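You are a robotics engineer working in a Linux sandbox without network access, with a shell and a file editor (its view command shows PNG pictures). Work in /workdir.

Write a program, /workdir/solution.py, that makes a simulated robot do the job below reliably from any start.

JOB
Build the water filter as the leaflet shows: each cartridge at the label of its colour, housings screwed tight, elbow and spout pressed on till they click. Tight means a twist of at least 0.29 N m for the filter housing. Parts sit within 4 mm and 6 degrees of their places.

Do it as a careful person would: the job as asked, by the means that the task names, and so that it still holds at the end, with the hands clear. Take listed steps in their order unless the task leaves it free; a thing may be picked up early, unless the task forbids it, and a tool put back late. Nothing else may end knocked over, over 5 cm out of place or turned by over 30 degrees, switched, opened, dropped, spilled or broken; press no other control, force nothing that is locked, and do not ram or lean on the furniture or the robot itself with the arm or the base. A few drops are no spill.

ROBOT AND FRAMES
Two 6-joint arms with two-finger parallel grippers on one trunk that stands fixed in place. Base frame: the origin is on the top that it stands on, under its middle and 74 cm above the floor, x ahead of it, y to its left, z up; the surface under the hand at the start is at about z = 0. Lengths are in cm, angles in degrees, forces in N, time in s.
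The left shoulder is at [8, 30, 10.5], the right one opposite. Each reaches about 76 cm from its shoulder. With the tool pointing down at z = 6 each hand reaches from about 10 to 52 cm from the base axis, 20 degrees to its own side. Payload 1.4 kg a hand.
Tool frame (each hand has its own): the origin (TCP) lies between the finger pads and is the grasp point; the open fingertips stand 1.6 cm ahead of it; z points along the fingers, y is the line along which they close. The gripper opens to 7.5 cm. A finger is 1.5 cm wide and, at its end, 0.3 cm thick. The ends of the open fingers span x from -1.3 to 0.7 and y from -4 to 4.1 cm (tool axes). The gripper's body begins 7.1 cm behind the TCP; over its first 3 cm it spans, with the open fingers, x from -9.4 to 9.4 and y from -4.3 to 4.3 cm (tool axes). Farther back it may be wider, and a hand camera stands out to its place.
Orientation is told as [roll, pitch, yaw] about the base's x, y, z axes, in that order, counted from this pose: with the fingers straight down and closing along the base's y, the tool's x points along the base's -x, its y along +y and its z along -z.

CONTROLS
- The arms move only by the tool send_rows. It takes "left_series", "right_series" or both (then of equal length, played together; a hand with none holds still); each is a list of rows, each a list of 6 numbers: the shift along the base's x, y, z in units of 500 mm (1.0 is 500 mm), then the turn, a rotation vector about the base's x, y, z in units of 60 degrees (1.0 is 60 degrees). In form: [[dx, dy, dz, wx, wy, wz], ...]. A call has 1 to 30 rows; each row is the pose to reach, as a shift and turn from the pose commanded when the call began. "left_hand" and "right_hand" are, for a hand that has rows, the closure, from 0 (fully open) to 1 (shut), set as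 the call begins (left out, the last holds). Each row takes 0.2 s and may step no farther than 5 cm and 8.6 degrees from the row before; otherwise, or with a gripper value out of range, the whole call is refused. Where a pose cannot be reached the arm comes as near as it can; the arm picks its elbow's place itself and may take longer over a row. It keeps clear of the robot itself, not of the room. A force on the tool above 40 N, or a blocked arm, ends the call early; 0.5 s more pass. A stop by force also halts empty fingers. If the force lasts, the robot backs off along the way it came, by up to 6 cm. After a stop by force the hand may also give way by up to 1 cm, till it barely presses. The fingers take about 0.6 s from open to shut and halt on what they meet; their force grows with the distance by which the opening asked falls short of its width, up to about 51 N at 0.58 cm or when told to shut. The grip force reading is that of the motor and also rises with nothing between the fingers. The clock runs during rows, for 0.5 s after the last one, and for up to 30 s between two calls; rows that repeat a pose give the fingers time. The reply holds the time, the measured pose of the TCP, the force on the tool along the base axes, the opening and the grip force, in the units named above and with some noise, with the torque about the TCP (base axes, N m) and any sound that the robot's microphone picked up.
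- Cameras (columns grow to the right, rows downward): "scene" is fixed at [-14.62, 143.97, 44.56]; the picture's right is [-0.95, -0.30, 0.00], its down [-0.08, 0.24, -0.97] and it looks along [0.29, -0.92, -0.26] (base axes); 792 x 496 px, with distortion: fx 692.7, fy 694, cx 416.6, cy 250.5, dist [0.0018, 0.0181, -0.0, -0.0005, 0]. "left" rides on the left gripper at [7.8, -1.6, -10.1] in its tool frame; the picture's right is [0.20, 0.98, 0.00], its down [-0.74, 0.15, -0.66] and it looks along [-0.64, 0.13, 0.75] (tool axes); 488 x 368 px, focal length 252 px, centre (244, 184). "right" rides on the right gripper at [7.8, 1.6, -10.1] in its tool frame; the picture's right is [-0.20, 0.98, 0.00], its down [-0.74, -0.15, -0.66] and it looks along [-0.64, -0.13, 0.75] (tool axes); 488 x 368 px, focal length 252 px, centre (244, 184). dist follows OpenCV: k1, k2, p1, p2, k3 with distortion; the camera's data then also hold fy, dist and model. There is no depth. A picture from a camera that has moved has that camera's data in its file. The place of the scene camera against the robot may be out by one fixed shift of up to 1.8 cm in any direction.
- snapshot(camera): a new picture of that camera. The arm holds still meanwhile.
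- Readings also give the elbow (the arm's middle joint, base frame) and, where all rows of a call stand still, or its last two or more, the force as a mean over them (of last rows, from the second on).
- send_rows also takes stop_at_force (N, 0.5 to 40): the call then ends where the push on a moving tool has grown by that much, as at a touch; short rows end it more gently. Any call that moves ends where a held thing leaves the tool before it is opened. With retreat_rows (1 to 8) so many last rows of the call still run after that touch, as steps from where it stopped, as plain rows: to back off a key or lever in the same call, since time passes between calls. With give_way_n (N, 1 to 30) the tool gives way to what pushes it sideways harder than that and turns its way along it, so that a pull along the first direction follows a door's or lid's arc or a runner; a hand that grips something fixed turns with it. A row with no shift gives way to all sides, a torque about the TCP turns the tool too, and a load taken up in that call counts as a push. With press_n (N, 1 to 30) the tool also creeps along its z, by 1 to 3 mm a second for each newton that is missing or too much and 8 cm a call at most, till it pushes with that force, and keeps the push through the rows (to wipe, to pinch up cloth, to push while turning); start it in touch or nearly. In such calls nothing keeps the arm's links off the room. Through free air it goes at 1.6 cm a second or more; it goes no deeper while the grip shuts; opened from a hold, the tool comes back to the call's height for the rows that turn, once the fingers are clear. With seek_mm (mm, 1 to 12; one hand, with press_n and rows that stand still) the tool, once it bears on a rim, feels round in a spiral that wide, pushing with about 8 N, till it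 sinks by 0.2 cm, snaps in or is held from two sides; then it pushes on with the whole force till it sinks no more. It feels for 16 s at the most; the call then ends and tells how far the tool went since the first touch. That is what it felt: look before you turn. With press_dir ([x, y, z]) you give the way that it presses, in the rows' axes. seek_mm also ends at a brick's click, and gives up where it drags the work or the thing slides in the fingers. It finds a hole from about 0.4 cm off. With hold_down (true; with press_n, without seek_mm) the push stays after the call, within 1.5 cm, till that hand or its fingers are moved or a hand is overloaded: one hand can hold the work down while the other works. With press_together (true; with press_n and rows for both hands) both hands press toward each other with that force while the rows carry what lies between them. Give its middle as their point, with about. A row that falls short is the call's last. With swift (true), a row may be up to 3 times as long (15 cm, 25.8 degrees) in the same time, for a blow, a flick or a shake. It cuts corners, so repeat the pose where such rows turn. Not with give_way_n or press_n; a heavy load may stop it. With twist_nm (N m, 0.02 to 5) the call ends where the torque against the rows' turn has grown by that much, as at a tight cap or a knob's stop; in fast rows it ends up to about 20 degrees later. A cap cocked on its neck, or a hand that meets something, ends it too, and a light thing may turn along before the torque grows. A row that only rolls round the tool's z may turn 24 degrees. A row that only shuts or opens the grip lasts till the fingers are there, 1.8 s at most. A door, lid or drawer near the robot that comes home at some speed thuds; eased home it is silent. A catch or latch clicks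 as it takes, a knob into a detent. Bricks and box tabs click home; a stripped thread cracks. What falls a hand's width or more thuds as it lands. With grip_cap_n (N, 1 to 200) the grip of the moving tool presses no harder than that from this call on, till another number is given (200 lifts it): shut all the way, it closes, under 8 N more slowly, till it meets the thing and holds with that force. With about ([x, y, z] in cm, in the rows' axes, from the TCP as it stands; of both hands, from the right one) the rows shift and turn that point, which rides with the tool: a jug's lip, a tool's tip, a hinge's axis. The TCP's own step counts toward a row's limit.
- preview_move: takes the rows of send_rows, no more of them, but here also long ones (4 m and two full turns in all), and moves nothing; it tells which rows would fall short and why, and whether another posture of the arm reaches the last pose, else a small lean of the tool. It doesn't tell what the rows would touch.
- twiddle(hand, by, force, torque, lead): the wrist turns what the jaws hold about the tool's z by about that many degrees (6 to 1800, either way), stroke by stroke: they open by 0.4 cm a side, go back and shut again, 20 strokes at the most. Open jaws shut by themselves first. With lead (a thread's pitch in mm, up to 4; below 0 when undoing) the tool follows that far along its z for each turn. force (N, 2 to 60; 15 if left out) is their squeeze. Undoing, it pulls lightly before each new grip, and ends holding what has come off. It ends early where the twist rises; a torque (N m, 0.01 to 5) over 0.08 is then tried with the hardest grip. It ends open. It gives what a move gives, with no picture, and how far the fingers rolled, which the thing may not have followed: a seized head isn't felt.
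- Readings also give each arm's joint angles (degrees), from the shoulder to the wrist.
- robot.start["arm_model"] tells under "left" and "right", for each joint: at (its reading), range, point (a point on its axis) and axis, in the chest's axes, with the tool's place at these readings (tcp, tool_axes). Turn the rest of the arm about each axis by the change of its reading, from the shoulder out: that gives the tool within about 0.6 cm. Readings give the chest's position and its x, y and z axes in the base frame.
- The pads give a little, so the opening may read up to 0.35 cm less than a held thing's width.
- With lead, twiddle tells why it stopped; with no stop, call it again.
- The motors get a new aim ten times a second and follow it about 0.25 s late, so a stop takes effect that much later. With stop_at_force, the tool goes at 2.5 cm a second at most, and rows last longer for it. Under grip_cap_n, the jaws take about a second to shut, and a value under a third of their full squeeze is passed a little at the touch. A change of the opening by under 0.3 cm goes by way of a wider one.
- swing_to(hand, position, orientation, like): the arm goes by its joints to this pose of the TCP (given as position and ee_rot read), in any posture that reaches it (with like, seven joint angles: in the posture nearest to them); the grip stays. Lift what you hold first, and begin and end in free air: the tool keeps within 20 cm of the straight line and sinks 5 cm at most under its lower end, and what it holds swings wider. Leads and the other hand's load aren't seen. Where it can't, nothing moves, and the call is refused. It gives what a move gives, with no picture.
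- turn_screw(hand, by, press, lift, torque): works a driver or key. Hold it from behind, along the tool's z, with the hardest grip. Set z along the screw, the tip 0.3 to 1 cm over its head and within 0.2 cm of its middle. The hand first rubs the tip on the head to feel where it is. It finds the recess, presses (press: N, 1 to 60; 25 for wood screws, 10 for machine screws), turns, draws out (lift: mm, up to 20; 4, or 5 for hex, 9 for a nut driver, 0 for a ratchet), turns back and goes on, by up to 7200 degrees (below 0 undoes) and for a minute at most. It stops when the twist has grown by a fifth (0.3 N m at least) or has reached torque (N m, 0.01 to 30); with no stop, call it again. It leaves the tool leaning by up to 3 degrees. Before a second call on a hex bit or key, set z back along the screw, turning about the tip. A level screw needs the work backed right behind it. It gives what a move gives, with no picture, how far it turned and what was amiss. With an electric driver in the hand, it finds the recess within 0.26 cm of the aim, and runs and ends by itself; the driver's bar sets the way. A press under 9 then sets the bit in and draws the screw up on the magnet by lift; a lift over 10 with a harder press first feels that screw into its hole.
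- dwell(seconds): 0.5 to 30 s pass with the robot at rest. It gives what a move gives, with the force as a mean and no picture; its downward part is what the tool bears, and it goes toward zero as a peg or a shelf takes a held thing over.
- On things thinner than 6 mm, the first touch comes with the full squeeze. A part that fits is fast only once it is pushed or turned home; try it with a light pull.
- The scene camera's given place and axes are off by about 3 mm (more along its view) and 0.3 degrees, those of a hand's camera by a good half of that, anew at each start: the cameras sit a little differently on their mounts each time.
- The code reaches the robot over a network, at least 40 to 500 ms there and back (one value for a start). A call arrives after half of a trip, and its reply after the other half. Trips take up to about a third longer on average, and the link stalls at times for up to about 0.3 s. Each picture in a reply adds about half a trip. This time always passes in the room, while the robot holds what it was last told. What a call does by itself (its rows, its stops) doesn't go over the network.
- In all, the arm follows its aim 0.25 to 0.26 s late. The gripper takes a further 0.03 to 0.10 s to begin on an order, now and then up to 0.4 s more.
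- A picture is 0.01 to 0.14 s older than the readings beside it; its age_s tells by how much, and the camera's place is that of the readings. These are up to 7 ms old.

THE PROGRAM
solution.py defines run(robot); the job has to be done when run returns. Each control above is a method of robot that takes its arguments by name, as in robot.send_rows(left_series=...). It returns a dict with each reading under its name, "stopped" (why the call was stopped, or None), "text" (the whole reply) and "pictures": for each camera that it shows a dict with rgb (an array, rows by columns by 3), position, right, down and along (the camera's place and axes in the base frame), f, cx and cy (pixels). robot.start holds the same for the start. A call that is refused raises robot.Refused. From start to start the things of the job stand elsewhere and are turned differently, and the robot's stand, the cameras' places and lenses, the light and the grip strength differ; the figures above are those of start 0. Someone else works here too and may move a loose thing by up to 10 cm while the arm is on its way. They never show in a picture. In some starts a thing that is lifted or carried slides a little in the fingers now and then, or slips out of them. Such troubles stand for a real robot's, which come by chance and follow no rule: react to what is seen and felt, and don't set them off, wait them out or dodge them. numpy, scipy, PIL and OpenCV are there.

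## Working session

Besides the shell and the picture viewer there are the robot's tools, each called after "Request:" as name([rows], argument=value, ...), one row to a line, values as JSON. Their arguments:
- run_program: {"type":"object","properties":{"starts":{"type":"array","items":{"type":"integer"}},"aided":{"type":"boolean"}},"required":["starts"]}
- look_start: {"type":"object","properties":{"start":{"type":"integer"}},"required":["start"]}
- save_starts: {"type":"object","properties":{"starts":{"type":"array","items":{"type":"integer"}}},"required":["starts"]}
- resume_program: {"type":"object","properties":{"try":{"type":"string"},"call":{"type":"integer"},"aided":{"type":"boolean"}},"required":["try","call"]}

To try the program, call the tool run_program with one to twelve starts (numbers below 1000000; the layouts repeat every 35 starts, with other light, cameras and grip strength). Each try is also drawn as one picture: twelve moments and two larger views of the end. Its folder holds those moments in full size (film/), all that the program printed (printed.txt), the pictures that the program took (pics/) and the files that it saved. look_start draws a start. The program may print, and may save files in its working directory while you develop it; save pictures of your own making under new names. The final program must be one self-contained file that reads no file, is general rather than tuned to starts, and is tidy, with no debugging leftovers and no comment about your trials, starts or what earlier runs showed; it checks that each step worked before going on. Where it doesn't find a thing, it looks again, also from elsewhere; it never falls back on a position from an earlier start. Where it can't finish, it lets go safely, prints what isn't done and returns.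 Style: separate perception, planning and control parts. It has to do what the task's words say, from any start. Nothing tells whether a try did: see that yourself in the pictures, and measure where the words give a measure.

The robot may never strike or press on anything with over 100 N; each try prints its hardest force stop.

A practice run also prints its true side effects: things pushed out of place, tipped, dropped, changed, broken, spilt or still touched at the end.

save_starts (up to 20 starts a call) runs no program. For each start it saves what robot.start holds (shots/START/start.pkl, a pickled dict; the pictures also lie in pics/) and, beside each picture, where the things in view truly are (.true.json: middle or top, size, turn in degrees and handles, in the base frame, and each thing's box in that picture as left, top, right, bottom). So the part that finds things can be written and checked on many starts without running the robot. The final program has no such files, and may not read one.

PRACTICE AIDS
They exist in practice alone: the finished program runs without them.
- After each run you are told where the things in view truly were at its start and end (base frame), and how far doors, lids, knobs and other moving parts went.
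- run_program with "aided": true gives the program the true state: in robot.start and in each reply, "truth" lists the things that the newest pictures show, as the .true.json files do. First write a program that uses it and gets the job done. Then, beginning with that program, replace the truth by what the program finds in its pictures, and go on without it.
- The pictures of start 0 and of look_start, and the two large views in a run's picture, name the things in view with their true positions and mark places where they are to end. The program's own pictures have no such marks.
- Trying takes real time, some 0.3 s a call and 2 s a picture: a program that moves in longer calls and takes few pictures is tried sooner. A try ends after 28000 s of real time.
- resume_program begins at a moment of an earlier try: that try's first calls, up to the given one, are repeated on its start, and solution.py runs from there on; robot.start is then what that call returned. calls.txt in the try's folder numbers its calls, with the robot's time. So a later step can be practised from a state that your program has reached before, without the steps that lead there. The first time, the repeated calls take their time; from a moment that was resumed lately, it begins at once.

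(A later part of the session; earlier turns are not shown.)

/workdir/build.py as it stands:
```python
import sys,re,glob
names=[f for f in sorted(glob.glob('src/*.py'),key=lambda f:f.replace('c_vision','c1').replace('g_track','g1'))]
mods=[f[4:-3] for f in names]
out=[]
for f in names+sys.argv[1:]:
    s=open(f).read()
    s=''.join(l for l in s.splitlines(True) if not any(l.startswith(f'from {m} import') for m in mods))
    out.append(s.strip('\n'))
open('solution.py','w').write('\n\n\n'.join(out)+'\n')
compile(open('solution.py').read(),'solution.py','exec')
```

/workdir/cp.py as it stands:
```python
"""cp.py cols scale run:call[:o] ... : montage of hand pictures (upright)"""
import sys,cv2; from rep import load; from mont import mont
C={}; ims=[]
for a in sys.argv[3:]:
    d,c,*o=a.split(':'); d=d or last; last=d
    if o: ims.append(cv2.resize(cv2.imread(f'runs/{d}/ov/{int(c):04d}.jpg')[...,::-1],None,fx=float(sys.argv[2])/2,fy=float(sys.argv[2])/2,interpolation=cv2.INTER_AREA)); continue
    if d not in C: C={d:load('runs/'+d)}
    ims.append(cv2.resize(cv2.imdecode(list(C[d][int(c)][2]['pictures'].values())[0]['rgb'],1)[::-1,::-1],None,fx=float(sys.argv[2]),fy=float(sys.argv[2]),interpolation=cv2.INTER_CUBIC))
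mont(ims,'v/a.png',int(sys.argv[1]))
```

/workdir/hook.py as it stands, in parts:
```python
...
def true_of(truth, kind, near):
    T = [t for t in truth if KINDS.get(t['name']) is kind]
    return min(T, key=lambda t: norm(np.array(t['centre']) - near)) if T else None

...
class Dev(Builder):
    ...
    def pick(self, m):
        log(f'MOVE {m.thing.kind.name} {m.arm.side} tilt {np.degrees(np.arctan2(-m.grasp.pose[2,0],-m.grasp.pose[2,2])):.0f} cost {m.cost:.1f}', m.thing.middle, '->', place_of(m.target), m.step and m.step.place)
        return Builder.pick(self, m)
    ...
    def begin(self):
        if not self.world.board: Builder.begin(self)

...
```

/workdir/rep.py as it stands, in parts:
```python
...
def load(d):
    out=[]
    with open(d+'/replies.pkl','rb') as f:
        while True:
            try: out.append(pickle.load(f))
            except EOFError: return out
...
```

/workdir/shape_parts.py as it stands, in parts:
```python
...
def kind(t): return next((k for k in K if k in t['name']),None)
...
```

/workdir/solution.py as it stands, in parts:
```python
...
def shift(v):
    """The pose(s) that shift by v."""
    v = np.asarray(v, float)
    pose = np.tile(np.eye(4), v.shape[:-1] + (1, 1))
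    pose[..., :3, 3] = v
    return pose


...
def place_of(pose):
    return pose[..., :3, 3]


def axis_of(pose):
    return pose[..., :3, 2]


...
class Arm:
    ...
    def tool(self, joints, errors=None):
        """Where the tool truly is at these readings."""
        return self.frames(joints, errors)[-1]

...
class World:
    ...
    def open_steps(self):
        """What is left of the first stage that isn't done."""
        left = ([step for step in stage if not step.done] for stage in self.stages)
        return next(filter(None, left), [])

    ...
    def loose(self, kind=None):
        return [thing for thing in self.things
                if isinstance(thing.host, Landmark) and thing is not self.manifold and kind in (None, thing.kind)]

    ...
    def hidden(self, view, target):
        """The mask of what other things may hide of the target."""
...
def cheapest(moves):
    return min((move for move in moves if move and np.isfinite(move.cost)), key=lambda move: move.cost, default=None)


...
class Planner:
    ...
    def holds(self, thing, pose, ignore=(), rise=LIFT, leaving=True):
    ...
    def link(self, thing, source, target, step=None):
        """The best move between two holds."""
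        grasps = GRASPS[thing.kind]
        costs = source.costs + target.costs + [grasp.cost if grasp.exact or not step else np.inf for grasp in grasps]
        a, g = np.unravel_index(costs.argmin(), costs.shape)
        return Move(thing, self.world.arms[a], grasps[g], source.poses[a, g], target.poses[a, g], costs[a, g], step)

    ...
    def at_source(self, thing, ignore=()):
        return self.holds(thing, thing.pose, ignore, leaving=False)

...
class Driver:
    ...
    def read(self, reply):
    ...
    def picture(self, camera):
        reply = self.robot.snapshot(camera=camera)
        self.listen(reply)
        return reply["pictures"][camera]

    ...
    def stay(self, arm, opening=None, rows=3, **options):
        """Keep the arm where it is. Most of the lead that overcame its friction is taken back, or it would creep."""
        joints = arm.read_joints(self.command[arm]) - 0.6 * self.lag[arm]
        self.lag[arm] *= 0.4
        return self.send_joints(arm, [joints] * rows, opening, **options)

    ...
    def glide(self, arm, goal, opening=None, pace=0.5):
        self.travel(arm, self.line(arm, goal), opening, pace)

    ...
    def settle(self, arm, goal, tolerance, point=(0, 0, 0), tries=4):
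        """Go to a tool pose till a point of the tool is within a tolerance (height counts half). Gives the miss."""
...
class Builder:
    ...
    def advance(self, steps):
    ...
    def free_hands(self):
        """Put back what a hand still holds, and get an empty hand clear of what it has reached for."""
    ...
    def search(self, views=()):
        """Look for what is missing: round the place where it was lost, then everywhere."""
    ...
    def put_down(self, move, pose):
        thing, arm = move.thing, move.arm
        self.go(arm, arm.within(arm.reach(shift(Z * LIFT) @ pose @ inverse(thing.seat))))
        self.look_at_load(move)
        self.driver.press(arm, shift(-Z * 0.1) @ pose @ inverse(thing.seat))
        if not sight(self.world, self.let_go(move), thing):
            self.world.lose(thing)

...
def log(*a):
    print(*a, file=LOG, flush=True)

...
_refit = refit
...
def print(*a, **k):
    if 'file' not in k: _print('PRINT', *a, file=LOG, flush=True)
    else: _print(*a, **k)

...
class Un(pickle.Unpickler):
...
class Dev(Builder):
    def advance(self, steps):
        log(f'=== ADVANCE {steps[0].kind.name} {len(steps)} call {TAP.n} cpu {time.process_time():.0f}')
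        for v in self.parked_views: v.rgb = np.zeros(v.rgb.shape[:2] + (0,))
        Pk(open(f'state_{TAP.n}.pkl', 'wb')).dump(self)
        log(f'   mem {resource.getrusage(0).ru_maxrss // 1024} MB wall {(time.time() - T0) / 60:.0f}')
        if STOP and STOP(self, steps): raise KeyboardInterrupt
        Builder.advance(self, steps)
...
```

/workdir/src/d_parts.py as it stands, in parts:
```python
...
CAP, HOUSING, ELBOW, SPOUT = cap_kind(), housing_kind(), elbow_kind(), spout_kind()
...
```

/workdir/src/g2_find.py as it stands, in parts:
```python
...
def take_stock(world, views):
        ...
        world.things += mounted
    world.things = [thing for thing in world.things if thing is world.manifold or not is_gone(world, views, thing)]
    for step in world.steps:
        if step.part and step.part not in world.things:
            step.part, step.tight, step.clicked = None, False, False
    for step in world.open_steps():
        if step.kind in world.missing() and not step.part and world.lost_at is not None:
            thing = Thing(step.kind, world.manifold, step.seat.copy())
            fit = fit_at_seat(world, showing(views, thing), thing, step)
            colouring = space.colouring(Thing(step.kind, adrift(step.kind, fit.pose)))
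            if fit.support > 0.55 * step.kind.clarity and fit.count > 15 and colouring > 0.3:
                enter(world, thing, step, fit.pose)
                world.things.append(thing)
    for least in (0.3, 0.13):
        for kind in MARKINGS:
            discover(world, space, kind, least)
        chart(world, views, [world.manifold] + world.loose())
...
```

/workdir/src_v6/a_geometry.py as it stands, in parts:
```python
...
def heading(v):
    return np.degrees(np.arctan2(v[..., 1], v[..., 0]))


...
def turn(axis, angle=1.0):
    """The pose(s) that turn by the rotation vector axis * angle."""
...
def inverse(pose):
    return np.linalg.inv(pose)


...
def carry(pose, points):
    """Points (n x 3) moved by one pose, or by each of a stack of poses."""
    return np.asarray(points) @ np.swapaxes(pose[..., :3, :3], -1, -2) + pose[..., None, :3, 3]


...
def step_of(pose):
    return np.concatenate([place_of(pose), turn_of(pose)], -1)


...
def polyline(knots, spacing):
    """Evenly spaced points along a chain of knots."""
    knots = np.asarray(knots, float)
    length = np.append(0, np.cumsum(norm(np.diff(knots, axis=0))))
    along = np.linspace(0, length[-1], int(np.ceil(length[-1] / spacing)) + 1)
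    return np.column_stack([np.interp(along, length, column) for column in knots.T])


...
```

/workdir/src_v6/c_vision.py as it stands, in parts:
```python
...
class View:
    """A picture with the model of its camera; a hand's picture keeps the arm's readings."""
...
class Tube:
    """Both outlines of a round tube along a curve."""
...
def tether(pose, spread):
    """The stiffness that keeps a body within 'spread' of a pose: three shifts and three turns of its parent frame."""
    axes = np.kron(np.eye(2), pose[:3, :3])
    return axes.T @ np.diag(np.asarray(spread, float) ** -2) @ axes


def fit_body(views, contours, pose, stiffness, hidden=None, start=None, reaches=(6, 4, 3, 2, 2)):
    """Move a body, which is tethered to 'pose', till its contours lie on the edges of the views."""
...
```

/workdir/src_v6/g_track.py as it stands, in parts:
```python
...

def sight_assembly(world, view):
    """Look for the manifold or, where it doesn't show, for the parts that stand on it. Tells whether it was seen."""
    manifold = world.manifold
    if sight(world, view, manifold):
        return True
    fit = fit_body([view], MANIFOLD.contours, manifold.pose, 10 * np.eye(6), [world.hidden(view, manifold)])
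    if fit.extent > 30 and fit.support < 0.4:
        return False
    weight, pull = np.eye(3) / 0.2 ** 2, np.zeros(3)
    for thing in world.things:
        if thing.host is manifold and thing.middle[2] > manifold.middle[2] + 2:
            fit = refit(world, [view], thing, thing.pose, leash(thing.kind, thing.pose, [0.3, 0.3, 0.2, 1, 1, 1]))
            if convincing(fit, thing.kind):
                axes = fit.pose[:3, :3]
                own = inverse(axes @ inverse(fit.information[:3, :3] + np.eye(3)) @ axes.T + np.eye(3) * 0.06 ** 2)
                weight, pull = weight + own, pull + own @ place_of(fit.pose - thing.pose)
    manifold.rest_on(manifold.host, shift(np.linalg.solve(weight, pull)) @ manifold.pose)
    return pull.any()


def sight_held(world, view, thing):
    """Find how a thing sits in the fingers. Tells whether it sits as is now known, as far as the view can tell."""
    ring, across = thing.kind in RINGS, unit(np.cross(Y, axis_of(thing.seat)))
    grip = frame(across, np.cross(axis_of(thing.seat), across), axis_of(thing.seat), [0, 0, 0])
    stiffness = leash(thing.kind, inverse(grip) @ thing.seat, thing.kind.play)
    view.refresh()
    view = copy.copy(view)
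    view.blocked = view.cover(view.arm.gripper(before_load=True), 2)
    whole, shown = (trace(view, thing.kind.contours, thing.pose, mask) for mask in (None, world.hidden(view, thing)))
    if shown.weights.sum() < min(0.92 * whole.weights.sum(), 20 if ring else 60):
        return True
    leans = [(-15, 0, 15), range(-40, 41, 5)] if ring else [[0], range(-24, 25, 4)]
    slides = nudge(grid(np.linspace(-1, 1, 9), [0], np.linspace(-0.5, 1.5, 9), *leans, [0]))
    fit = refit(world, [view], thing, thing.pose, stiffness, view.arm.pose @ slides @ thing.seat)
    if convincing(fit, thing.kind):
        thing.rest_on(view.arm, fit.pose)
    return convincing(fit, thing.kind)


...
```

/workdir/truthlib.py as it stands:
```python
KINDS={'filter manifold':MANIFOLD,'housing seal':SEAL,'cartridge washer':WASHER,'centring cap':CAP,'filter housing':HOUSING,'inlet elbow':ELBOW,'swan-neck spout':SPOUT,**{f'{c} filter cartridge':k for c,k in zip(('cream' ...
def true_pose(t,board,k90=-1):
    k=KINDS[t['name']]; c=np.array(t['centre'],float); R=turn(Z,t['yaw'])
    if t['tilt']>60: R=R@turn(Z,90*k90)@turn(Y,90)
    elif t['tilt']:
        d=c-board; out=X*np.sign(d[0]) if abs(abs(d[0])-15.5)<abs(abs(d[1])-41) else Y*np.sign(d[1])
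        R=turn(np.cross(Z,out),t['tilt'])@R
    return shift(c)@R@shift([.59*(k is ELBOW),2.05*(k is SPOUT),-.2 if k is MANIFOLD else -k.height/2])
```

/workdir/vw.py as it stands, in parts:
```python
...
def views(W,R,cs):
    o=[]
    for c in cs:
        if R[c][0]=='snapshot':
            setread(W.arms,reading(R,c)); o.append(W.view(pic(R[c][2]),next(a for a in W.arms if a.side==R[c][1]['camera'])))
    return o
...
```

View /workdir/v/a.png

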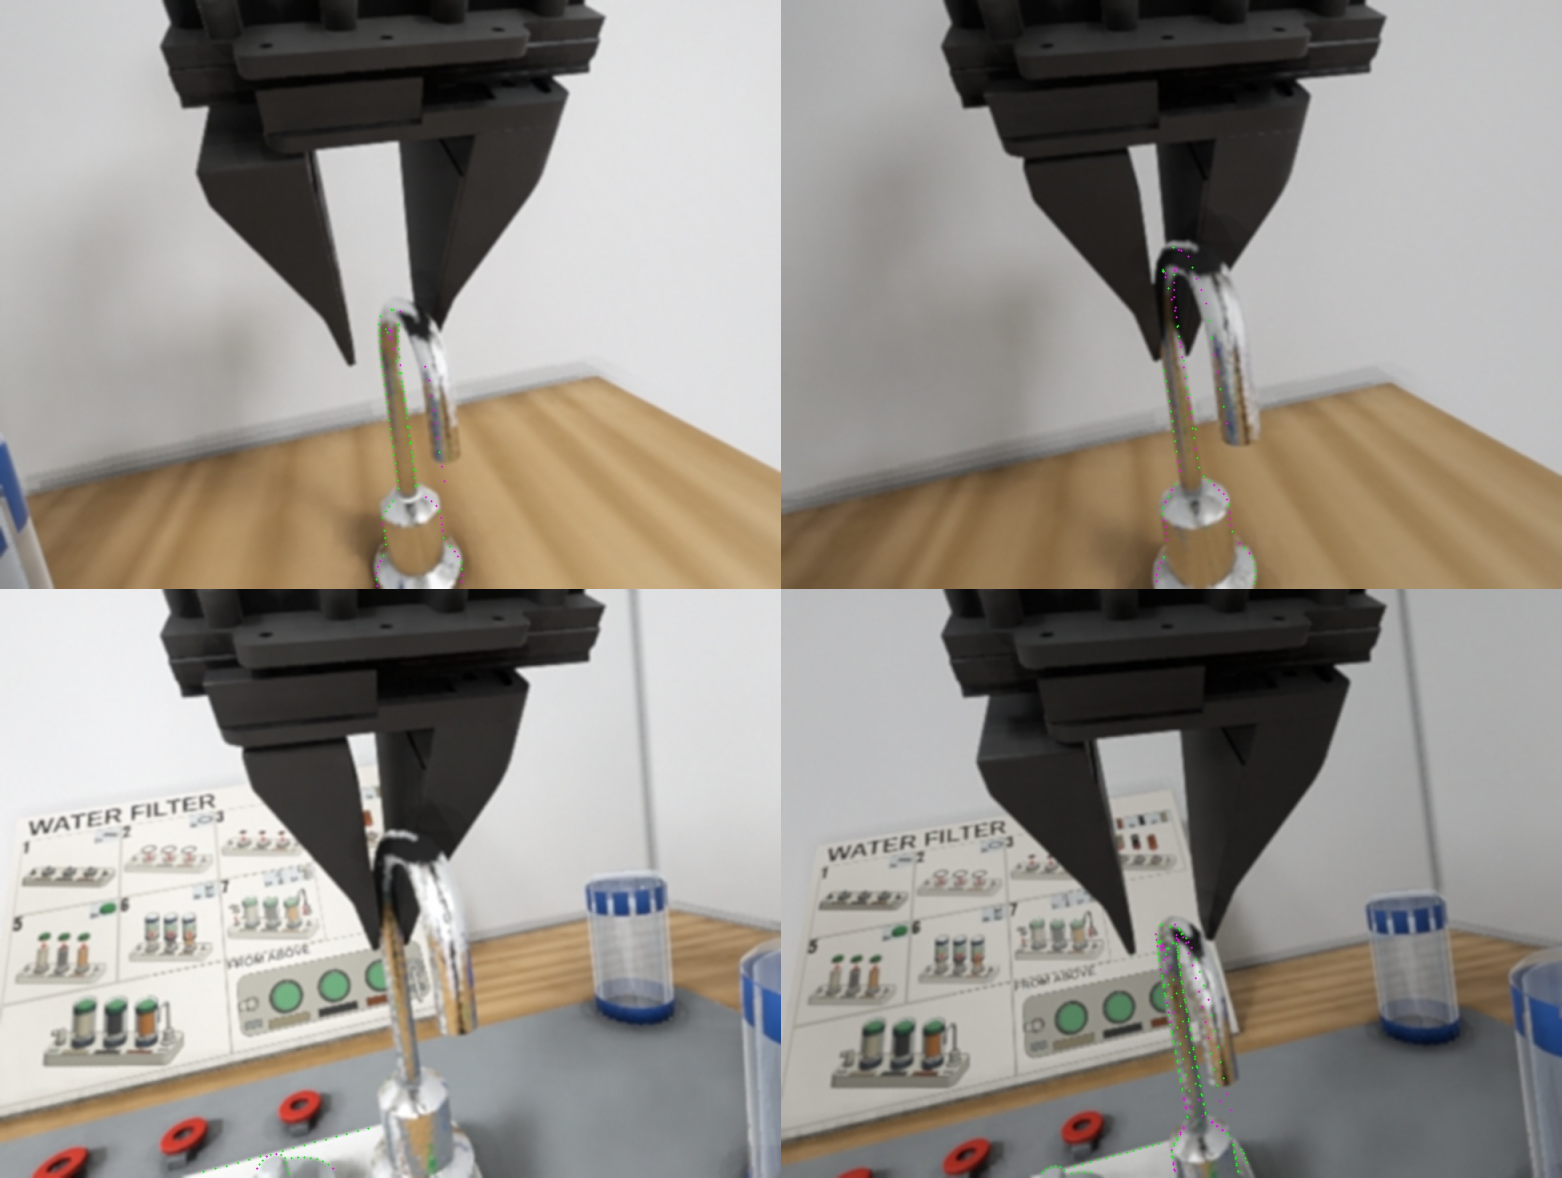

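```bash
cd /workdir && ./ll 022_start12 224 248 | grep "s fit"; ./ll 022_start19 299 324 | grep "s fit"; ./ll 022_start9 170 195 | grep "s fit"; ./ll 022_start20 297 323 | grep "s fit"
```

```text
#162s fit spout sup 0.66 n 70 moved [ 0.12 0.29 -0.1 ] turn 1.0 tilt 96.1
#164s fit spout sup 0.61 n 60 moved [-0.08 0.12 -0.09] turn 0.8 tilt 97.1
#170s fit spout sup 0.50 n 45 moved [-0.08 0.06 0.02] turn 1.1 tilt 96.5
#172s fit spout sup 0.62 n 55 moved [ 0.18 -0.11 -0.68] turn 1.4 tilt 2.7
#176s fit spout sup 0.65 n 63 moved [-0.07 0.15 -0.09] turn 2.2 tilt 1.0
#213s fit spout sup 0.59 n 62 moved [-0.06 -0.34 0.27] turn 5.8 tilt 90.2
#215s fit spout sup 0.58 n 54 moved [ 0.03 0.01 -0.17] turn 1.8 tilt 91.0
#221s fit spout sup 0.52 n 40 moved [-0.03 0. 0.28] turn 3.7 tilt 93.0
#224s fit spout sup 0.56 n 44 moved [-0.03 0.07 -0.01] turn 0.7 tilt 1.8
#228s fit spout sup 0.75 n 69 moved [-0.07 -0.06 0.13] turn 8.8 tilt 1.6
#129s fit spout sup 0.83 n 72 moved [ 0.04 -0.06 -0.1 ] turn 1.3 tilt 101.5 err [-0.13 0.06 0.2 ] ttilt 102 [-2.0,5.1]
#131s fit spout sup 0.79 n 72 moved [ 0.09 0.02 -0.02] turn 0.6 tilt 101.0 err [-0.04 0.04 0.19] ttilt 102 [-2.0,5.1]
#137s fit spout sup 0.51 n 47 moved [ 0.09 -0.03 -0.39] turn 2.3 tilt 98.8 err [-0.02 0.06 0.18] ttilt 102 [0.2,7.2]
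#140s fit spout sup 0.52 n 47 moved [0.01 0.11 0.02] turn 1.0 tilt 2.2 err [ 0.06 -0.02 0.28] ttilt 4 [1.6,14.7]
#144s fit spout sup 0.67 n 58 moved [-0.02 -0.22 0.14] turn 6.9 tilt 0.8 err [ 0.32 -0.66 0.34] ttilt 0 [0.0,12.7]
#225s fit spout sup 0.63 n 61 moved [-0.15 -0.19 -0.18] turn 0.3 tilt 97.7
#227s fit spout sup 0.59 n 59 moved [ 0.19 -0.12 -0.12] turn 0.6 tilt 98.3
#233s fit spout sup 0.49 n 45 moved [ 0.04 -0.01 -0.18] turn 0.7 tilt 97.4
#236s fit spout sup 0.53 n 49 moved [-0.1 0.07 0.04] turn 0.9 tilt 1.5
#240s fit spout sup 0.59 n 58 moved [ 0.07 -0.08 -0.01] turn 1.8 tilt 0.5
```

```bash
cd /workdir && python cp.py 2 1.7 022_start9:131:o :144:o 022_start19:228:o 022_start20:240:o
```

```text
(no output)
```

View /workdir/v/a.png

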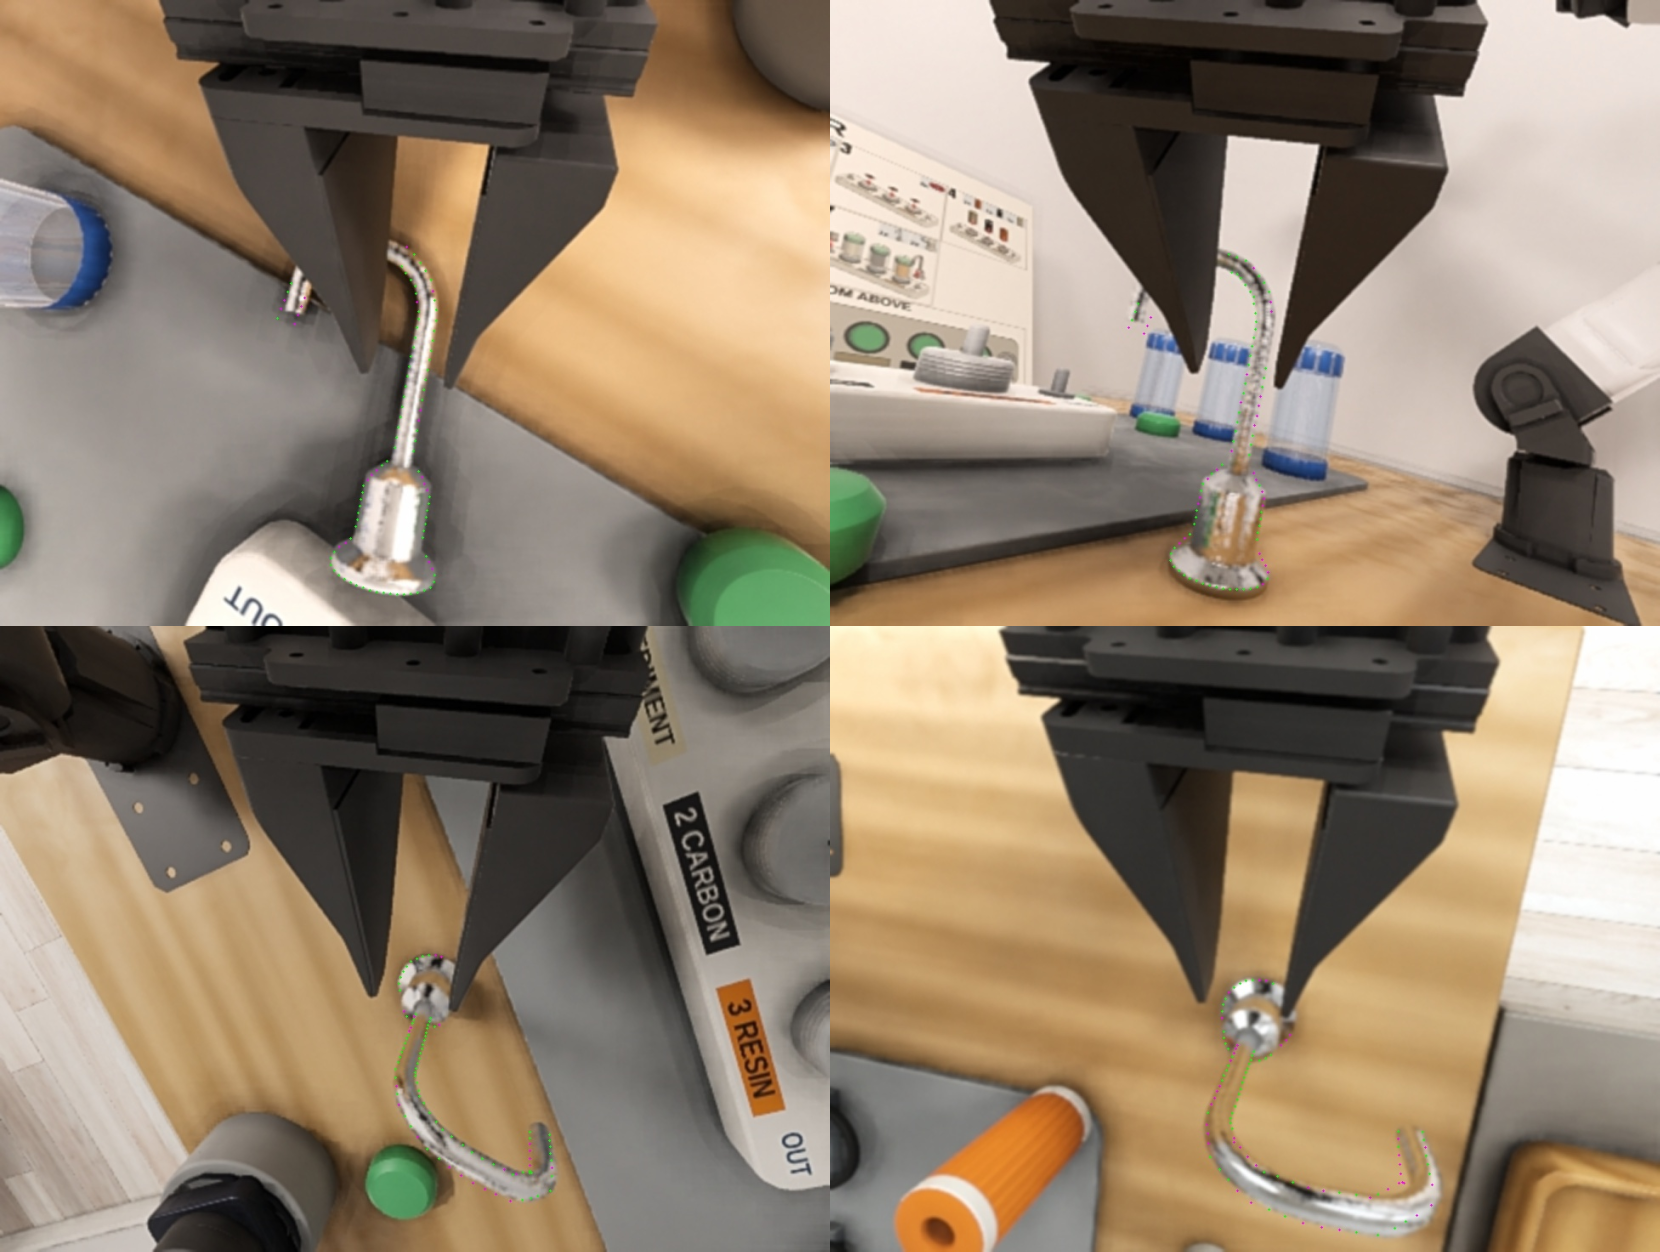

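```bash
cd /workdir && cat rep.py | head -20; cat > replay.py <<'E'
"""replay.py run kinds out : replays the recorded replies through the run's own program; keeps the fits of some kinds"""
import sys,os,pickle,re,glob
run,kinds=sys.argv[1],sys.argv[2].split(',')
sys.path.insert(0,'/workdir'); from rep import load
R=load('/workdir/runs/'+run); L=open(f'/workdir/runs/{run}/log.txt').read(); RUN=run
os.chdir('/tmp'); exec(open(f'/workdir/runs/{RUN}/solution.py').read()); print=_print
class Fake:
    class Refused(Exception): pass
    def __getattr__(self,name):
        def call(**k):
            self.n+=1; nm,kk,r=R[self.n]
            if nm!=name: raise KeyboardInterrupt
            if isinstance(r,str): raise Fake.Refused(r)
            if r.get('pictures'): r={**r,'pictures':{c:{**p,'rgb':cv2.imdecode(p['rgb'],1)} for c,p in r['pictures'].items()}}
            return r
        return call
TAP=Fake(); OUT=[]
def refit(world,views,thing,pose,stiffness,candidates=()):
    fit=_refit(world,views,thing,pose,stiffness,candidates)
    if thing.kind.name in kinds and len(views)==1:
        v=views[0]; T=[t for t in R[TAP.n][2].get('truth',[]) if thing.kind.name in t['name']]
        OUT.append(dict(run=RUN,n=TAP.n,kind=thing.kind.name,by=sys._getframe(1).f_code.co_name,pic=list(R[TAP.n][2]['pictures'].values())[0],cam=v.pose,blocked=np.packbits(v.blocked),mask=np.packbits(world.hidden(v,thing)),
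             pose=pose,stiff=stiffness,fit=fit.pose,sup=fit.support,tool=v.arm.tool(v.joints),man=world.manifold.pose,truth=T,side=v.arm.side))
    return fit
for k,c in re.findall(r'ADVANCE (\w+)[a-z ]* \d call (\d+)',L):
    if k not in kinds: continue
    B=Un(open(f'/workdir/runs/{RUN}/state_{c}.pkl','rb')).load(); TAP.n=int(c); B.__class__=Builder; B.driver.robot=TAP
    try: B.advance(B.world.open_steps())
    except (Setback,KeyboardInterrupt,IndexError) as e: pass
os.makedirs('/tmp/ds',exist_ok=True); pickle.dump(OUT,open(f'/tmp/ds/{RUN}.pkl','wb')); print(RUN,len(OUT),end='; ')
E
ls -d runs/019_* runs/020_* runs/021_* runs/022_* | sed 's/runs.//' | OMP_NUM_THREADS=1 timeout 560 xargs -P2 -I{} python replay.py {} spout,elbow 2>&1 | tail -5
```

```text
from dev import *
def load(d):
    out=[]
    with open(d+'/replies.pkl','rb') as f:
        while True:
            try: out.append(pickle.load(f))
            except EOFError: return out
def rpose(r,s):
    P=shift(r[s+'_position']); P[:3,:3]=Rotation.from_euler('xyz',r[s+'_ee_rot'],degrees=True).as_matrix(); return P@DOWN
def track(R):
    A={a.side:a for a in mkarms()}; cmd={s:rpose(R[0][2],s) for s in A}; o=[]
    for i,(n,k,r) in enumerate(R):
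        if n!='send_rows' or isinstance(r,str): continue
        for s in A:
            if s+'_series' in k:
                row=np.array(k[s+'_series'][-1]); c=turn(row[3:]*60)@cmd[s]; c[:3,3]=cmd[s][:3,3]+row[:3]*50; cmd[s]=c
                o.append((i,s,len(k[s+'_series']),A[s].read_joints(c),A[s].read_joints(rpose(r,s)),k,r))
        if r['stopped']: cmd={s:rpose(r,s) for s in A}
    return o
if __name__=='__main__':
  File "/workdir/replay.py", line 20, in refit
    if thing.kind.name in kinds and len(views)==1:
                                    ~~~^^^^^^^
TypeError: object of type 'View' has no len()
020_start45 13; 020_start37 24; 020_start46 24; 020_start53 28; 020_start55 27; 020_start58 20; 020_start61 22; 020_start64 25; 020_start62 20; 020_start66 23; 020_start67 21; 020_start69 18; 021_start100 16; 021_start70 30; 021_start73 16; 021_start74 7; 021_start103 7; 021_start78 18; 021_start79 27; 021_start82 20; 021_start84 12; 021_start87 0; 021_start76 12; 021_start89 6; 022_start12 41; 022_start19 48; 022_start2 25; 022_start20 30; 022_start3 28; 022_start6 22; 022_start9 24; 022_start33 19; 
```

```bash
cd /workdir && sed -i 's/    if thing.kind.name in kinds and len(views)==1:/    views=views if isinstance(views,list) else [views]\n    if thing.kind.name in kinds and len(views)==1:/' replay.py && ls -d runs/019_* | sed 's/runs.//' | OMP_NUM_THREADS=1 timeout 560 xargs -P2 -I{} python replay.py {} spout,elbow 2>&1 | tail -1
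cat > ds.py <<'E'
exec(open('st.py').read().split("\nif __name__")[0])
def dataset(kind,by=None):
    D=[]
    for f in sorted(glob.glob('/tmp/ds/*.pkl')):
        for d in pickle.load(open(f,'rb')):
            if d['kind']!=kind or by and d['by'] not in by: continue
            v=View({**d['pic'],'rgb':cv2.imdecode(d['pic']['rgb'],1)}); v.pose=d['cam']; sh=v.blocked.shape
            v.blocked=np.unpackbits(d['blocked']).reshape(sh); d['mask']=np.unpackbits(d['mask']).reshape(sh); d['v']=v; del d['pic']; D.append(d)
    return D
def neck_of(R=2.8,zc=9.45,end=8.6,out=0):
    a=np.radians(np.linspace(0,180,19))
    return np.insert(np.vstack([[0,4.2],np.column_stack([R*(np.cos(a)-1),zc+R*np.sin(a)]),[-2*R-out,end]]),0,0,1)
E
cat > a1.py <<'E'
exec(open('ds.py').read())
D=[d for d in dataset('spout',['sight']) if d['sup']>.62]; print(len(D))
def score(tube):
    C=[tube]+SPOUT.contours[1:]; s=[]
    for d in D[::2]:
        f=fit_body([d['v']],C,d['fit'],tether(d['fit'],[.3,.3,.1,.7,.7,5]),[d['mask']],reaches=(4,3,2)); s.append(f.support)
    return round(np.mean(s),4)
print('old',score(SPOUT.contours[0]))
for k in [{},dict(R=2.7),dict(R=2.9),dict(zc=9.3),dict(zc=9.6),dict(out=.15),dict(end=8.3),dict(end=9)]: print(k,score(Tube(polyline(neck_of(**k),.4),.36)))
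for r in (.32,.4,.44): print(r,score(Tube(polyline(neck_of(),.4),r)))
E
time python a1.py; grep -n "def polyline" -A8 src/a_geometry.py
```

```text
019_start10 0; 019_start1 27; 019_start11 25; 019_start13 13; 019_start15 18; 019_start16 14; 019_start2 24; 019_start20 30; 019_start24 15; 019_start21 18; 019_start7 23; 019_start5 27; 169
old 0.719
{} 0.7168
{'R': 2.7} 0.7157
{'R': 2.9} 0.7175
{'zc': 9.3} 0.72
{'zc': 9.6} 0.7162
{'out': 0.15} 0.7144
{'end': 8.3} 0.7145
{'end': 9} 0.7202
0.32 0.6818
0.4 0.7113
0.44 0.6543
147:def polyline(knots, spacing):
148-    """Evenly spaced points along a chain of knots."""
149-    knots = np.asarray(knots, float)
150-    length = np.append(0, np.cumsum(norm(np.diff(knots, axis=0))))
151-    along = np.linspace(0, length[-1], int(np.ceil(length[-1] / spacing)) + 1)
152-    return np.column_stack([np.interp(along, length, column) for column in knots.T])
153-
154-
155-@dataclass
real	0m7.604s
user	0m7.231s
sys	0m0.539s
```

```bash
cd /workdir && cat > a1.py <<'E'
exec(open('ds.py').read())
D=dataset('spout'); 
C=[Tube(polyline(neck_of(zc=9.4,end=8.8),.4),.37)]+SPOUT.contours[1:]
Ys=np.arange(-10,10.1,1)
def prof(d):
    o=[]
    for y in Ys:
        P=d['fit']@turn(Z,y); f=fit_body([d['v']],C,P,np.diag(np.array([.05,.2,.1,2,.5,.1])**-2.),[d['mask']],reaches=(3,2)); o.append(f.count)
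    return np.array(o)
for i,d in enumerate(D):
    if d['by'] in('fit_at_seat','inspect'):
        j=i-1
        while D[j]['by']=='sight_assembly': j-=1
        H=[]
        while D[j]['by']=='sight_held': H.append(D[j]); j-=1
        ph=[prof(h) for h in H[::-1]]; p=prof(d); y0=step_of(inverse(d['man'])@d['fit'])[5]; yh=step_of(inverse(H[0]['man'])@H[0]['fit'])[5]
        pre=D[j]; pp=prof(pre)
        print(d['run'].replace('start',''),'cam',carry(inverse(H[0]['fit']),[H[0]['v'].eye])[0].round(),f'pre {Ys[pp.argmax()]:.0f} held {yh:.1f}+',[int(Ys[q.argmax()]) for q in ph],f'sum {yh+Ys[sum(ph).argmax()]:.1f} x{sum(ph).max()/sum(ph)[10]:.2f}',f'| post {y0:.1f} -> {y0+Ys[p.argmax()]:.1f} x{p.max()/p[10]:.2f}')
E
time python a1.py
```

```text
019_1 cam [  1. -14.  12.] pre 5 held -0.2+ [0, -1, -3, 2, -6, 2, -5, -1] sum -1.2 x1.01 | post -1.3 -> -1.3 x1.00
019_11 cam [ -1. -13.  13.] pre 0 held 0.2+ [1, 3, -1, 0, 0, 0] sum 0.2 x1.00 | post -1.2 -> -1.2 x1.00
019_13 cam [-1.  1. 23.] pre 5 held -0.1+ [6, 8, 6, 8, 6] sum 7.9 x1.11 | post -0.1 -> -0.1 x1.00
019_15 cam [  2. -11.  17.] pre 7 held -0.1+ [1, 0, -1, 2, 2] sum -1.1 x1.02 | post -0.2 -> -0.2 x1.00
019_16 cam [ -2. -10.  19.] pre -1 held -0.2+ [0, 1, 1, 0, 1] sum 0.8 x1.02 | post -0.1 -> -0.1 x1.00
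019_2 cam [-2. 12. 16.] pre 1 held 0.0+ [5, 6, 6, 6, 5] sum 6.0 x1.20 | post 2.5 -> 2.5 x1.00
019_20 cam [-1.  9. 19.] pre 0 held -0.1+ [5, 7, 5, 6, 5] sum 5.9 x1.05 | post 0.3 -> 0.3 x1.00
019_21 cam [  1. -13.  15.] pre 3 held 0.2+ [-3, 0, 1, -10, -10] sum -9.8 x1.04 | post 0.3 -> 0.3 x1.00
019_24 cam [  2. -11.  16.] pre 0 held -0.4+ [0, 0, -1, -1, 0, -3] sum -0.4 x1.00 | post 0.9 -> 0.9 x1.00
019_5 cam [-2. 11. 16.] pre 1 held 0.3+ [7, 8, 6, 6, 6] sum 6.3 x1.13 | post 2.7 -> 0.7 x1.09
019_7 cam [ -2. -11.  17.] pre 0 held 0.1+ [-6, 0, 1, 1, 0] sum 0.1 x1.00 | post 1.2 -> 1.2 x1.00
020_37 cam [-2. 12. 15.] pre -1 held -0.5+ [6, 6, 7, 6, 8] sum 5.5 x1.29 | post 2.7 -> -0.3 x1.08
020_45 cam [  1. -11.  16.] pre 5 held 0.2+ [-1, -2, 0, 0, -8] sum 0.2 x1.00 | post 2.5 -> -7.5 x1.22
020_46 cam [ -2. -10.  19.] pre 1 held 0.3+ [1, -2, 2, 1, 1] sum 1.3 x1.03 | post -0.4 -> 0.6 x1.06
020_53 cam [ -2. -10.  19.] pre 0 held 0.2+ [0, 1, 0, 1, 0] sum 0.2 x1.00 | post 1.7 -> 2.7 x1.01
020_55 cam [-2.  9. 19.] pre 0 held -0.0+ [1, 2, 2, 1, 2, 2] sum 2.0 x1.03 | post 0.3 -> 0.3 x1.00
020_58 cam [ -2. -12.  15.] pre 0 held -0.4+ [-3, 1, 0, -2, -2, 1] sum -0.4 x1.00 | post 0.4 -> 0.4 x1.00
020_61 cam [ -2. -11.  17.] pre 0 held 0.0+ [1, 0, 2, 0, 0] sum 0.0 x1.00 | post 0.3 -> -8.7 x1.04
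020_62 cam [  2. -12.  15.] pre -1 held 0.1+ [-1, -1, 0, -7, 0] sum 0.1 x1.00 | post 0.3 -> -0.7 x1.01
020_64 cam [ -2. -11.  18.] pre 0 held -0.0+ [0, 2, 2, 2, 2, 2] sum 2.0 x1.04 | post 0.2 -> 0.2 x1.00
020_66 cam [  2. -13.  13.] pre -2 held 0.0+ [2, -1, 0, 0, 0, 0] sum 0.0 x1.00 | post -0.5 -> -0.5 x1.00
020_67 cam [  2. -11.  17.] pre 0 held -0.1+ [2, -1, -1, -1, -1] sum -1.1 x1.07 | post 0.4 -> 0.4 x1.00
020_69 cam [  1. -12.  16.] pre 0 held 0.0+ [-3, -4, -3, -3, -3] sum -3.0 x1.05 | post -0.9 -> -2.9 x1.02
021_70 cam [ -2. -11.  17.] pre -5 held -0.2+ [1, -1, 0, 1, 1] sum 0.8 x1.02 | post -0.3 -> -0.3 x1.00
021_73 cam [  2. -11.  17.] pre -2 held -0.1+ [3, 2, 3, -2, -10] sum 2.9 x1.04 | post -0.1 -> 5.9 x1.07
021_76 cam [  2. -14.  13.] pre -1 held 0.1+ [0, -1, 0, -6, -7] sum 0.1 x1.00 | post -0.2 -> -2.2 x1.05
021_78 cam [ -2. -12.  16.] pre 0 held 0.1+ [0, -1, -3, 1, 1, 1] sum 2.1 x1.05 | post 0.7 -> 0.7 x1.00
021_79 cam [ -2. -13.  13.] pre -3 held -0.0+ [1, -2, 0, 0, 0] sum -0.0 x1.00 | post -0.4 -> -1.4 x1.00
021_82 cam [ -2. -14.  13.] pre 0 held 0.0+ [1, -2, 0, -1, -1] sum 0.0 x1.00 | post -0.4 -> -1.4 x1.08
021_84 cam [ -2. -10.  18.] pre 1 held 0.0+ [1, 2, 0, -7, 3] sum 2.0 x1.02 | post 1.7 -> 1.7 x1.00
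022_12 cam [ -1. -14.  13.] pre -2 held -0.3+ [7, 8, 8, 10, 10, 8] sum 7.7 x1.08 | post 0.5 -> 4.5 x1.04
022_19 cam [ -2. -10.  17.] pre -5 held -0.0+ [0, -2, -1, 0, 0] sum -0.0 x1.00 | post -0.8 -> -3.8 x1.07Traceback (most recent call last):
  File "/workdir/a1.py", line 16, in <module>
    ph=[prof(h) for h in H[::-1]]; p=prof(d); y0=step_of(inverse(d['man'])@d['fit'])[5]; yh=step_of(inverse(H[0]['man'])@H[0]['fit'])[5]
                                                                                                            ~^^^
IndexError: list index out of range

real	0m22.066s
user	0m20.884s
sys	0m1.327s
```

```bash
cd /workdir && cat > a1.py <<'E'
exec(open('ds.py').read())
D=dataset('spout'); last=None
for i,d in enumerate(D):
    if d['truth'] and d['by']!='sight_assembly':
        t=d['truth'][0]; w=lambda a:(a+90)%180-90
        if last!=(d['run']): print('\n',d['run'].replace('start',''),end=': ')
        last=d['run']
        print(f"{d['n']}{'H' if d['by']=='sight_held' else 'r'} hand{w(t['yaw']-heading(d['tool'][:,1])):.0f} est{w(t['yaw']-heading(d['fit'][:,0])):.0f} t{t['tilt']}",end=' | ')
E
time python a1.py
```

```text
 021_70: 756H hand-87 est3 t3 | 760r hand-88 est-2 t0 | 764r hand-1 est-1 t0 | 770H hand-1 est-1 t0 | 
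 021_73: 701r hand-1 est0 t0 | 703r hand1 est-0 t0 | 709H hand-0 est-0 t1 | 723r hand-1 est-1 t0 | 725r hand-1 est-0 t0 | 731H hand-1 est-0 t1 | 733H hand-1 est-0 t1 | 735H hand-1 est-0 t1 | 737H hand-1 est-1 t0 | 739H hand-1 est-1 t0 | 748r hand-1 est-0 t0 | 
 022_9: 129r hand64 est1 t102 | 131r hand65 est1 t102 | 137H hand66 est6 t102 | 140H hand89 est-1 t4 | 144r hand89 est6 t0 | 158H hand1 est1 t2 | 163H hand1 est1 t2 | 165H hand1 est1 t2 | 174r hand1 est0 t0 | 
real	0m5.187s
user	0m4.169s
sys	0m1.159s
```

```bash
cd /workdir && cat > a1.py <<'E'
exec(open('ds.py').read())
D=dataset('elbow'); last=None
for i,d in enumerate(D):
    if d['truth'] and d['by']!='sight_assembly' and d['truth'][0]['tilt']<10:
        t=d['truth'][0]; w=lambda a:(a+90)%180-90
        if last!=(d['run']): print('\n',d['run'].replace('start',''),end=f": [{w(heading(d['pose'][:,0])-t['yaw']):.0f}] ")
        last=d['run']
        print(f"{'H' if d['by']=='sight_held' else 'r' if d['by']=='sight' else 'S'}{w(heading(d['fit'][:,0])-t['yaw']):.0f}",end=' ')
E
time python a1.py
```

```text
 019_16: [-1] r-0 r-0 H-1 S1 
 019_2: [0] r-0 r-0 H-0 H-1 r-0 r-1 r-0 H-0 H-1 S-1 
 019_21: [-1] r-2 r-2 H-3 r-3 r-2 r-1 H-3 S0 
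 020_46: [1] r1 H1 r0 r1 r1 H-0 S1 
 021_73: [-0] r0 r0 H0 H0 S-0 
 021_78: [-1] r-1 r-1 H-1 
 022_12: [-0] H-0 H0 H-0 
 022_3: [0] r-0 r-0 H-0 
 022_33: [0] r-0 r-0 H-0 r-2 r-2 H-2 H-2 r-2 r-1 r-1 H-1 H-1 H-1 H-1 H-1 S-1 
real	0m3.862s
user	0m3.396s
sys	0m0.552s
```

```bash
cd /workdir && cat > exp5.py <<'E'
WALL = 25
RNG = np.random.default_rng(os.getpid())
_Dev = Dev
class Dev(_Dev):
    def build(self):
        self.begin(); W, P, D = self.world, self.planner, self.driver
        sp = W.loose(SPOUT)[0]
        def note(arm):
            D.picture(arm.side); t = true_of(TAP.truth, SPOUT, sp.middle)
            return f"{(t['yaw'] - heading(arm.pose[:, 1]) + 90) % 180 - 90:.0f}/{t['tilt']}" if t else '?'
        grip = D.grip; look = self.look_at_load
        for trial in range(13):
            src = P.at_source(sp); src.costs[:, 18:] = np.inf
            src.costs += RNG.uniform(0, 5, src.costs.shape)
            m = self.move = cheapest(P.link(sp, src, P.holds(sp, shift([16, -6, 0]) @ turn(Z, a))) for a in range(0, 360, 30))
            if not m: break
            off = 7 * (-1) ** trial; m.source = m.source @ turn(Z, off); out = []; mode = trial % 3
            def grip_(arm, force):
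                out.append(note(arm))
                if mode == 2:
                    here = arm.pose; D.glide(arm, m.source @ shift([0, -1.2, 0.8]) @ inverse(m.source) @ here)
                for k in range(2 - (mode == 2)):
                    grip(arm, 3 if mode else 200); out.append('G' + note(arm))
                    D.stay(arm, 1.6); out.append(note(arm))
                if mode == 2: D.settle(arm, here, .12)
                grip(arm, force); out.append('G' + note(arm))
            D.grip = grip_
            try:
                self.pick(m); out.append('L' + note(m.arm)); self.put_down(m, m.target)
            except Setback as e:
                print(e); self.free_hands()
            if sp not in W.things: self.search(); sp = W.loose(SPOUT)[0]
            print('TRIAL', mode, 'cam', place_of(m.grasp.pose @ m.arm.mount).round(), 'lean', axis_of(m.grasp.pose)[1].round(2), *out)
E
python build.py truthlib.py hook.py exp5.py && python -c "import ast;ast.parse(open('solution.py').read())"
```

```text
(no output)
```

Request:
run_program(starts=[9,73], aided=true)

```text
start 9: the program ran to its end; ended at 606 s after 412 calls; force stops 0; side effects: none; picture: runs/023_start9/film.png
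truly, at the start (base frame, cm): filter manifold middle [33.5, 6.0, 4.1], turned -90.0 degrees; cartridge washer middle [45.0, 13.5, 1.6], turned -90.0 degrees; cream filter cartridge middle [31.2, 40.2, 4.7], turned 118.0 degrees; centring cap middle [20.9, 5.9, 1.6], turned 26.0 degrees; housing seal middle [35.0, 29.5, 1.7], turned -90.0 degrees; cartridge washer middle [45.0, 6.0, 1.6], turned -90.0 degrees; black filter cartridge middle [39.3, 40.2, 4.7], turned 36.0 degrees; centring cap middle [39.1, -23.7, 1.6], turned 2.0 degrees; housing seal middle [44.5, 29.5, 1.7], turned -90.0 degrees; cartridge washer middle [45.0, -1.5, 1.6], turned -90.0 degrees; orange filter cartridge middle [34.7, 50.8, 4.0], turned -138.0 degrees; centring cap middle [49.1, -19.7, 1.6], turned 42.0 degrees; filter housing middle [24.4, -26.5, 6.4], turned 78.0 degrees; filter housing middle [38.1, -32.1, 6.4], turned -178.0 degrees; filter housing middle [47.8, -30.6, 6.4], turned 51.0 degrees; inlet elbow middle [49.9, 18.1, 2.4], turned 12.0 degrees
truly, at the end (base frame, cm): filter manifold middle [33.5, 6.0, 4.1], turned -90.0 degrees; housing seal middle [25.5, 29.5, 1.7], turned -90.0 degrees; cartridge washer middle [45.0, 13.5, 1.6], turned -90.0 degrees; cream filter cartridge middle [31.2, 40.2, 4.7], turned 118.0 degrees; centring cap middle [20.9, 5.9, 1.6], turned 26.0 degrees; housing seal middle [35.0, 29.5, 1.7], turned -90.0 degrees; cartridge washer middle [45.0, 6.0, 1.6], turned -90.0 degrees; black filter cartridge middle [39.3, 40.2, 4.7], turned 36.0 degrees; centring cap middle [39.1, -23.7, 1.6], turned 2.0 degrees; housing seal middle [44.5, 29.5, 1.7], turned -90.0 degrees; cartridge washer middle [45.0, -1.5, 1.6], turned -90.0 degrees; orange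 filter cartridge middle [34.7, 50.8, 4.0], turned -138.0 degrees; centring cap middle [49.1, -19.7, 1.6], turned 42.0 degrees; filter housing middle [24.4, -26.5, 6.4], turned 78.0 degrees; filter housing middle [38.1, -32.1, 6.4], turned -178.0 degrees; filter housing middle [47.8, -30.6, 6.4], turned 51.0 degrees

start 73: the program ran to its end; ended at 492 s after 413 calls; force stops 0; side effects: none; picture: runs/023_start73/film.png
truly, at the start (base frame, cm): filter manifold middle [27.6, 11.4, 4.1], turned -89.0 degrees; housing seal middle [25.5, 34.5, 1.7], turned -90.0 degrees; cartridge washer middle [45.0, 18.5, 1.6], turned -90.0 degrees; cream filter cartridge middle [31.7, 44.1, 4.7], turned 122.0 degrees; centring cap middle [11.4, -1.6, 0.9], turned 115.0 degrees; housing seal middle [35.0, 34.5, 1.7], turned -90.0 degrees; cartridge washer middle [45.0, 11.0, 1.6], turned -90.0 degrees; black filter cartridge middle [43.5, 50.4, 4.7], turned 71.0 degrees; centring cap middle [43.5, -26.8, 1.6], turned -179.0 degrees; housing seal middle [44.5, 34.5, 1.7], turned -90.0 degrees; orange filter cartridge middle [13.8, 41.1, 4.0], turned 31.0 degrees; centring cap middle [37.3, -12.4, 1.6], turned 162.0 degrees; filter housing middle [22.6, -23.5, 6.4], turned -32.0 degrees; filter housing middle [36.6, -23.0, 6.4], turned -80.0 degrees; filter housing middle [59.1, -15.9, 5.7], turned 26.0 degrees; inlet elbow middle [50.2, 23.8, 2.4], turned -95.0 degrees
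truly, at the end (base frame, cm): filter manifold middle [27.6, 11.4, 4.1], turned -89.0 degrees; housing seal middle [25.5, 34.5, 1.7], turned -90.0 degrees; cartridge washer middle [45.0, 18.5, 1.6], turned -90.0 degrees; cream filter cartridge middle [31.7, 44.1, 4.7], turned 122.0 degrees; centring cap middle [11.4, -1.6, 0.9], turned 115.0 degrees; housing seal middle [35.0, 34.5, 1.7], turned -90.0 degrees; cartridge washer middle [45.0, 11.0, 1.6], turned -90.0 degrees; black filter cartridge middle [43.5, 50.4, 4.7], turned 71.0 degrees; centring cap middle [43.5, -26.8, 1.6], turned -179.0 degrees; housing seal middle [44.5, 34.5, 1.7], turned -90.0 degrees; cartridge washer middle [45.0, 3.5, 1.6], turned -90.0 degrees; orange filter cartridge middle [13.8, 41.1, 4.0], turned 31.0 degrees; centring cap middle [37.3, -12.4, 1.6], turned 162.0 degrees; filter housing middle [22.6, -23.5, 6.4], turned -32.0 degrees; filter housing middle [36.6, -23.0, 6.4], turned -80.0 degrees; filter housing middle [59.1, -15.9, 5.7], turned 26.0 degrees
```

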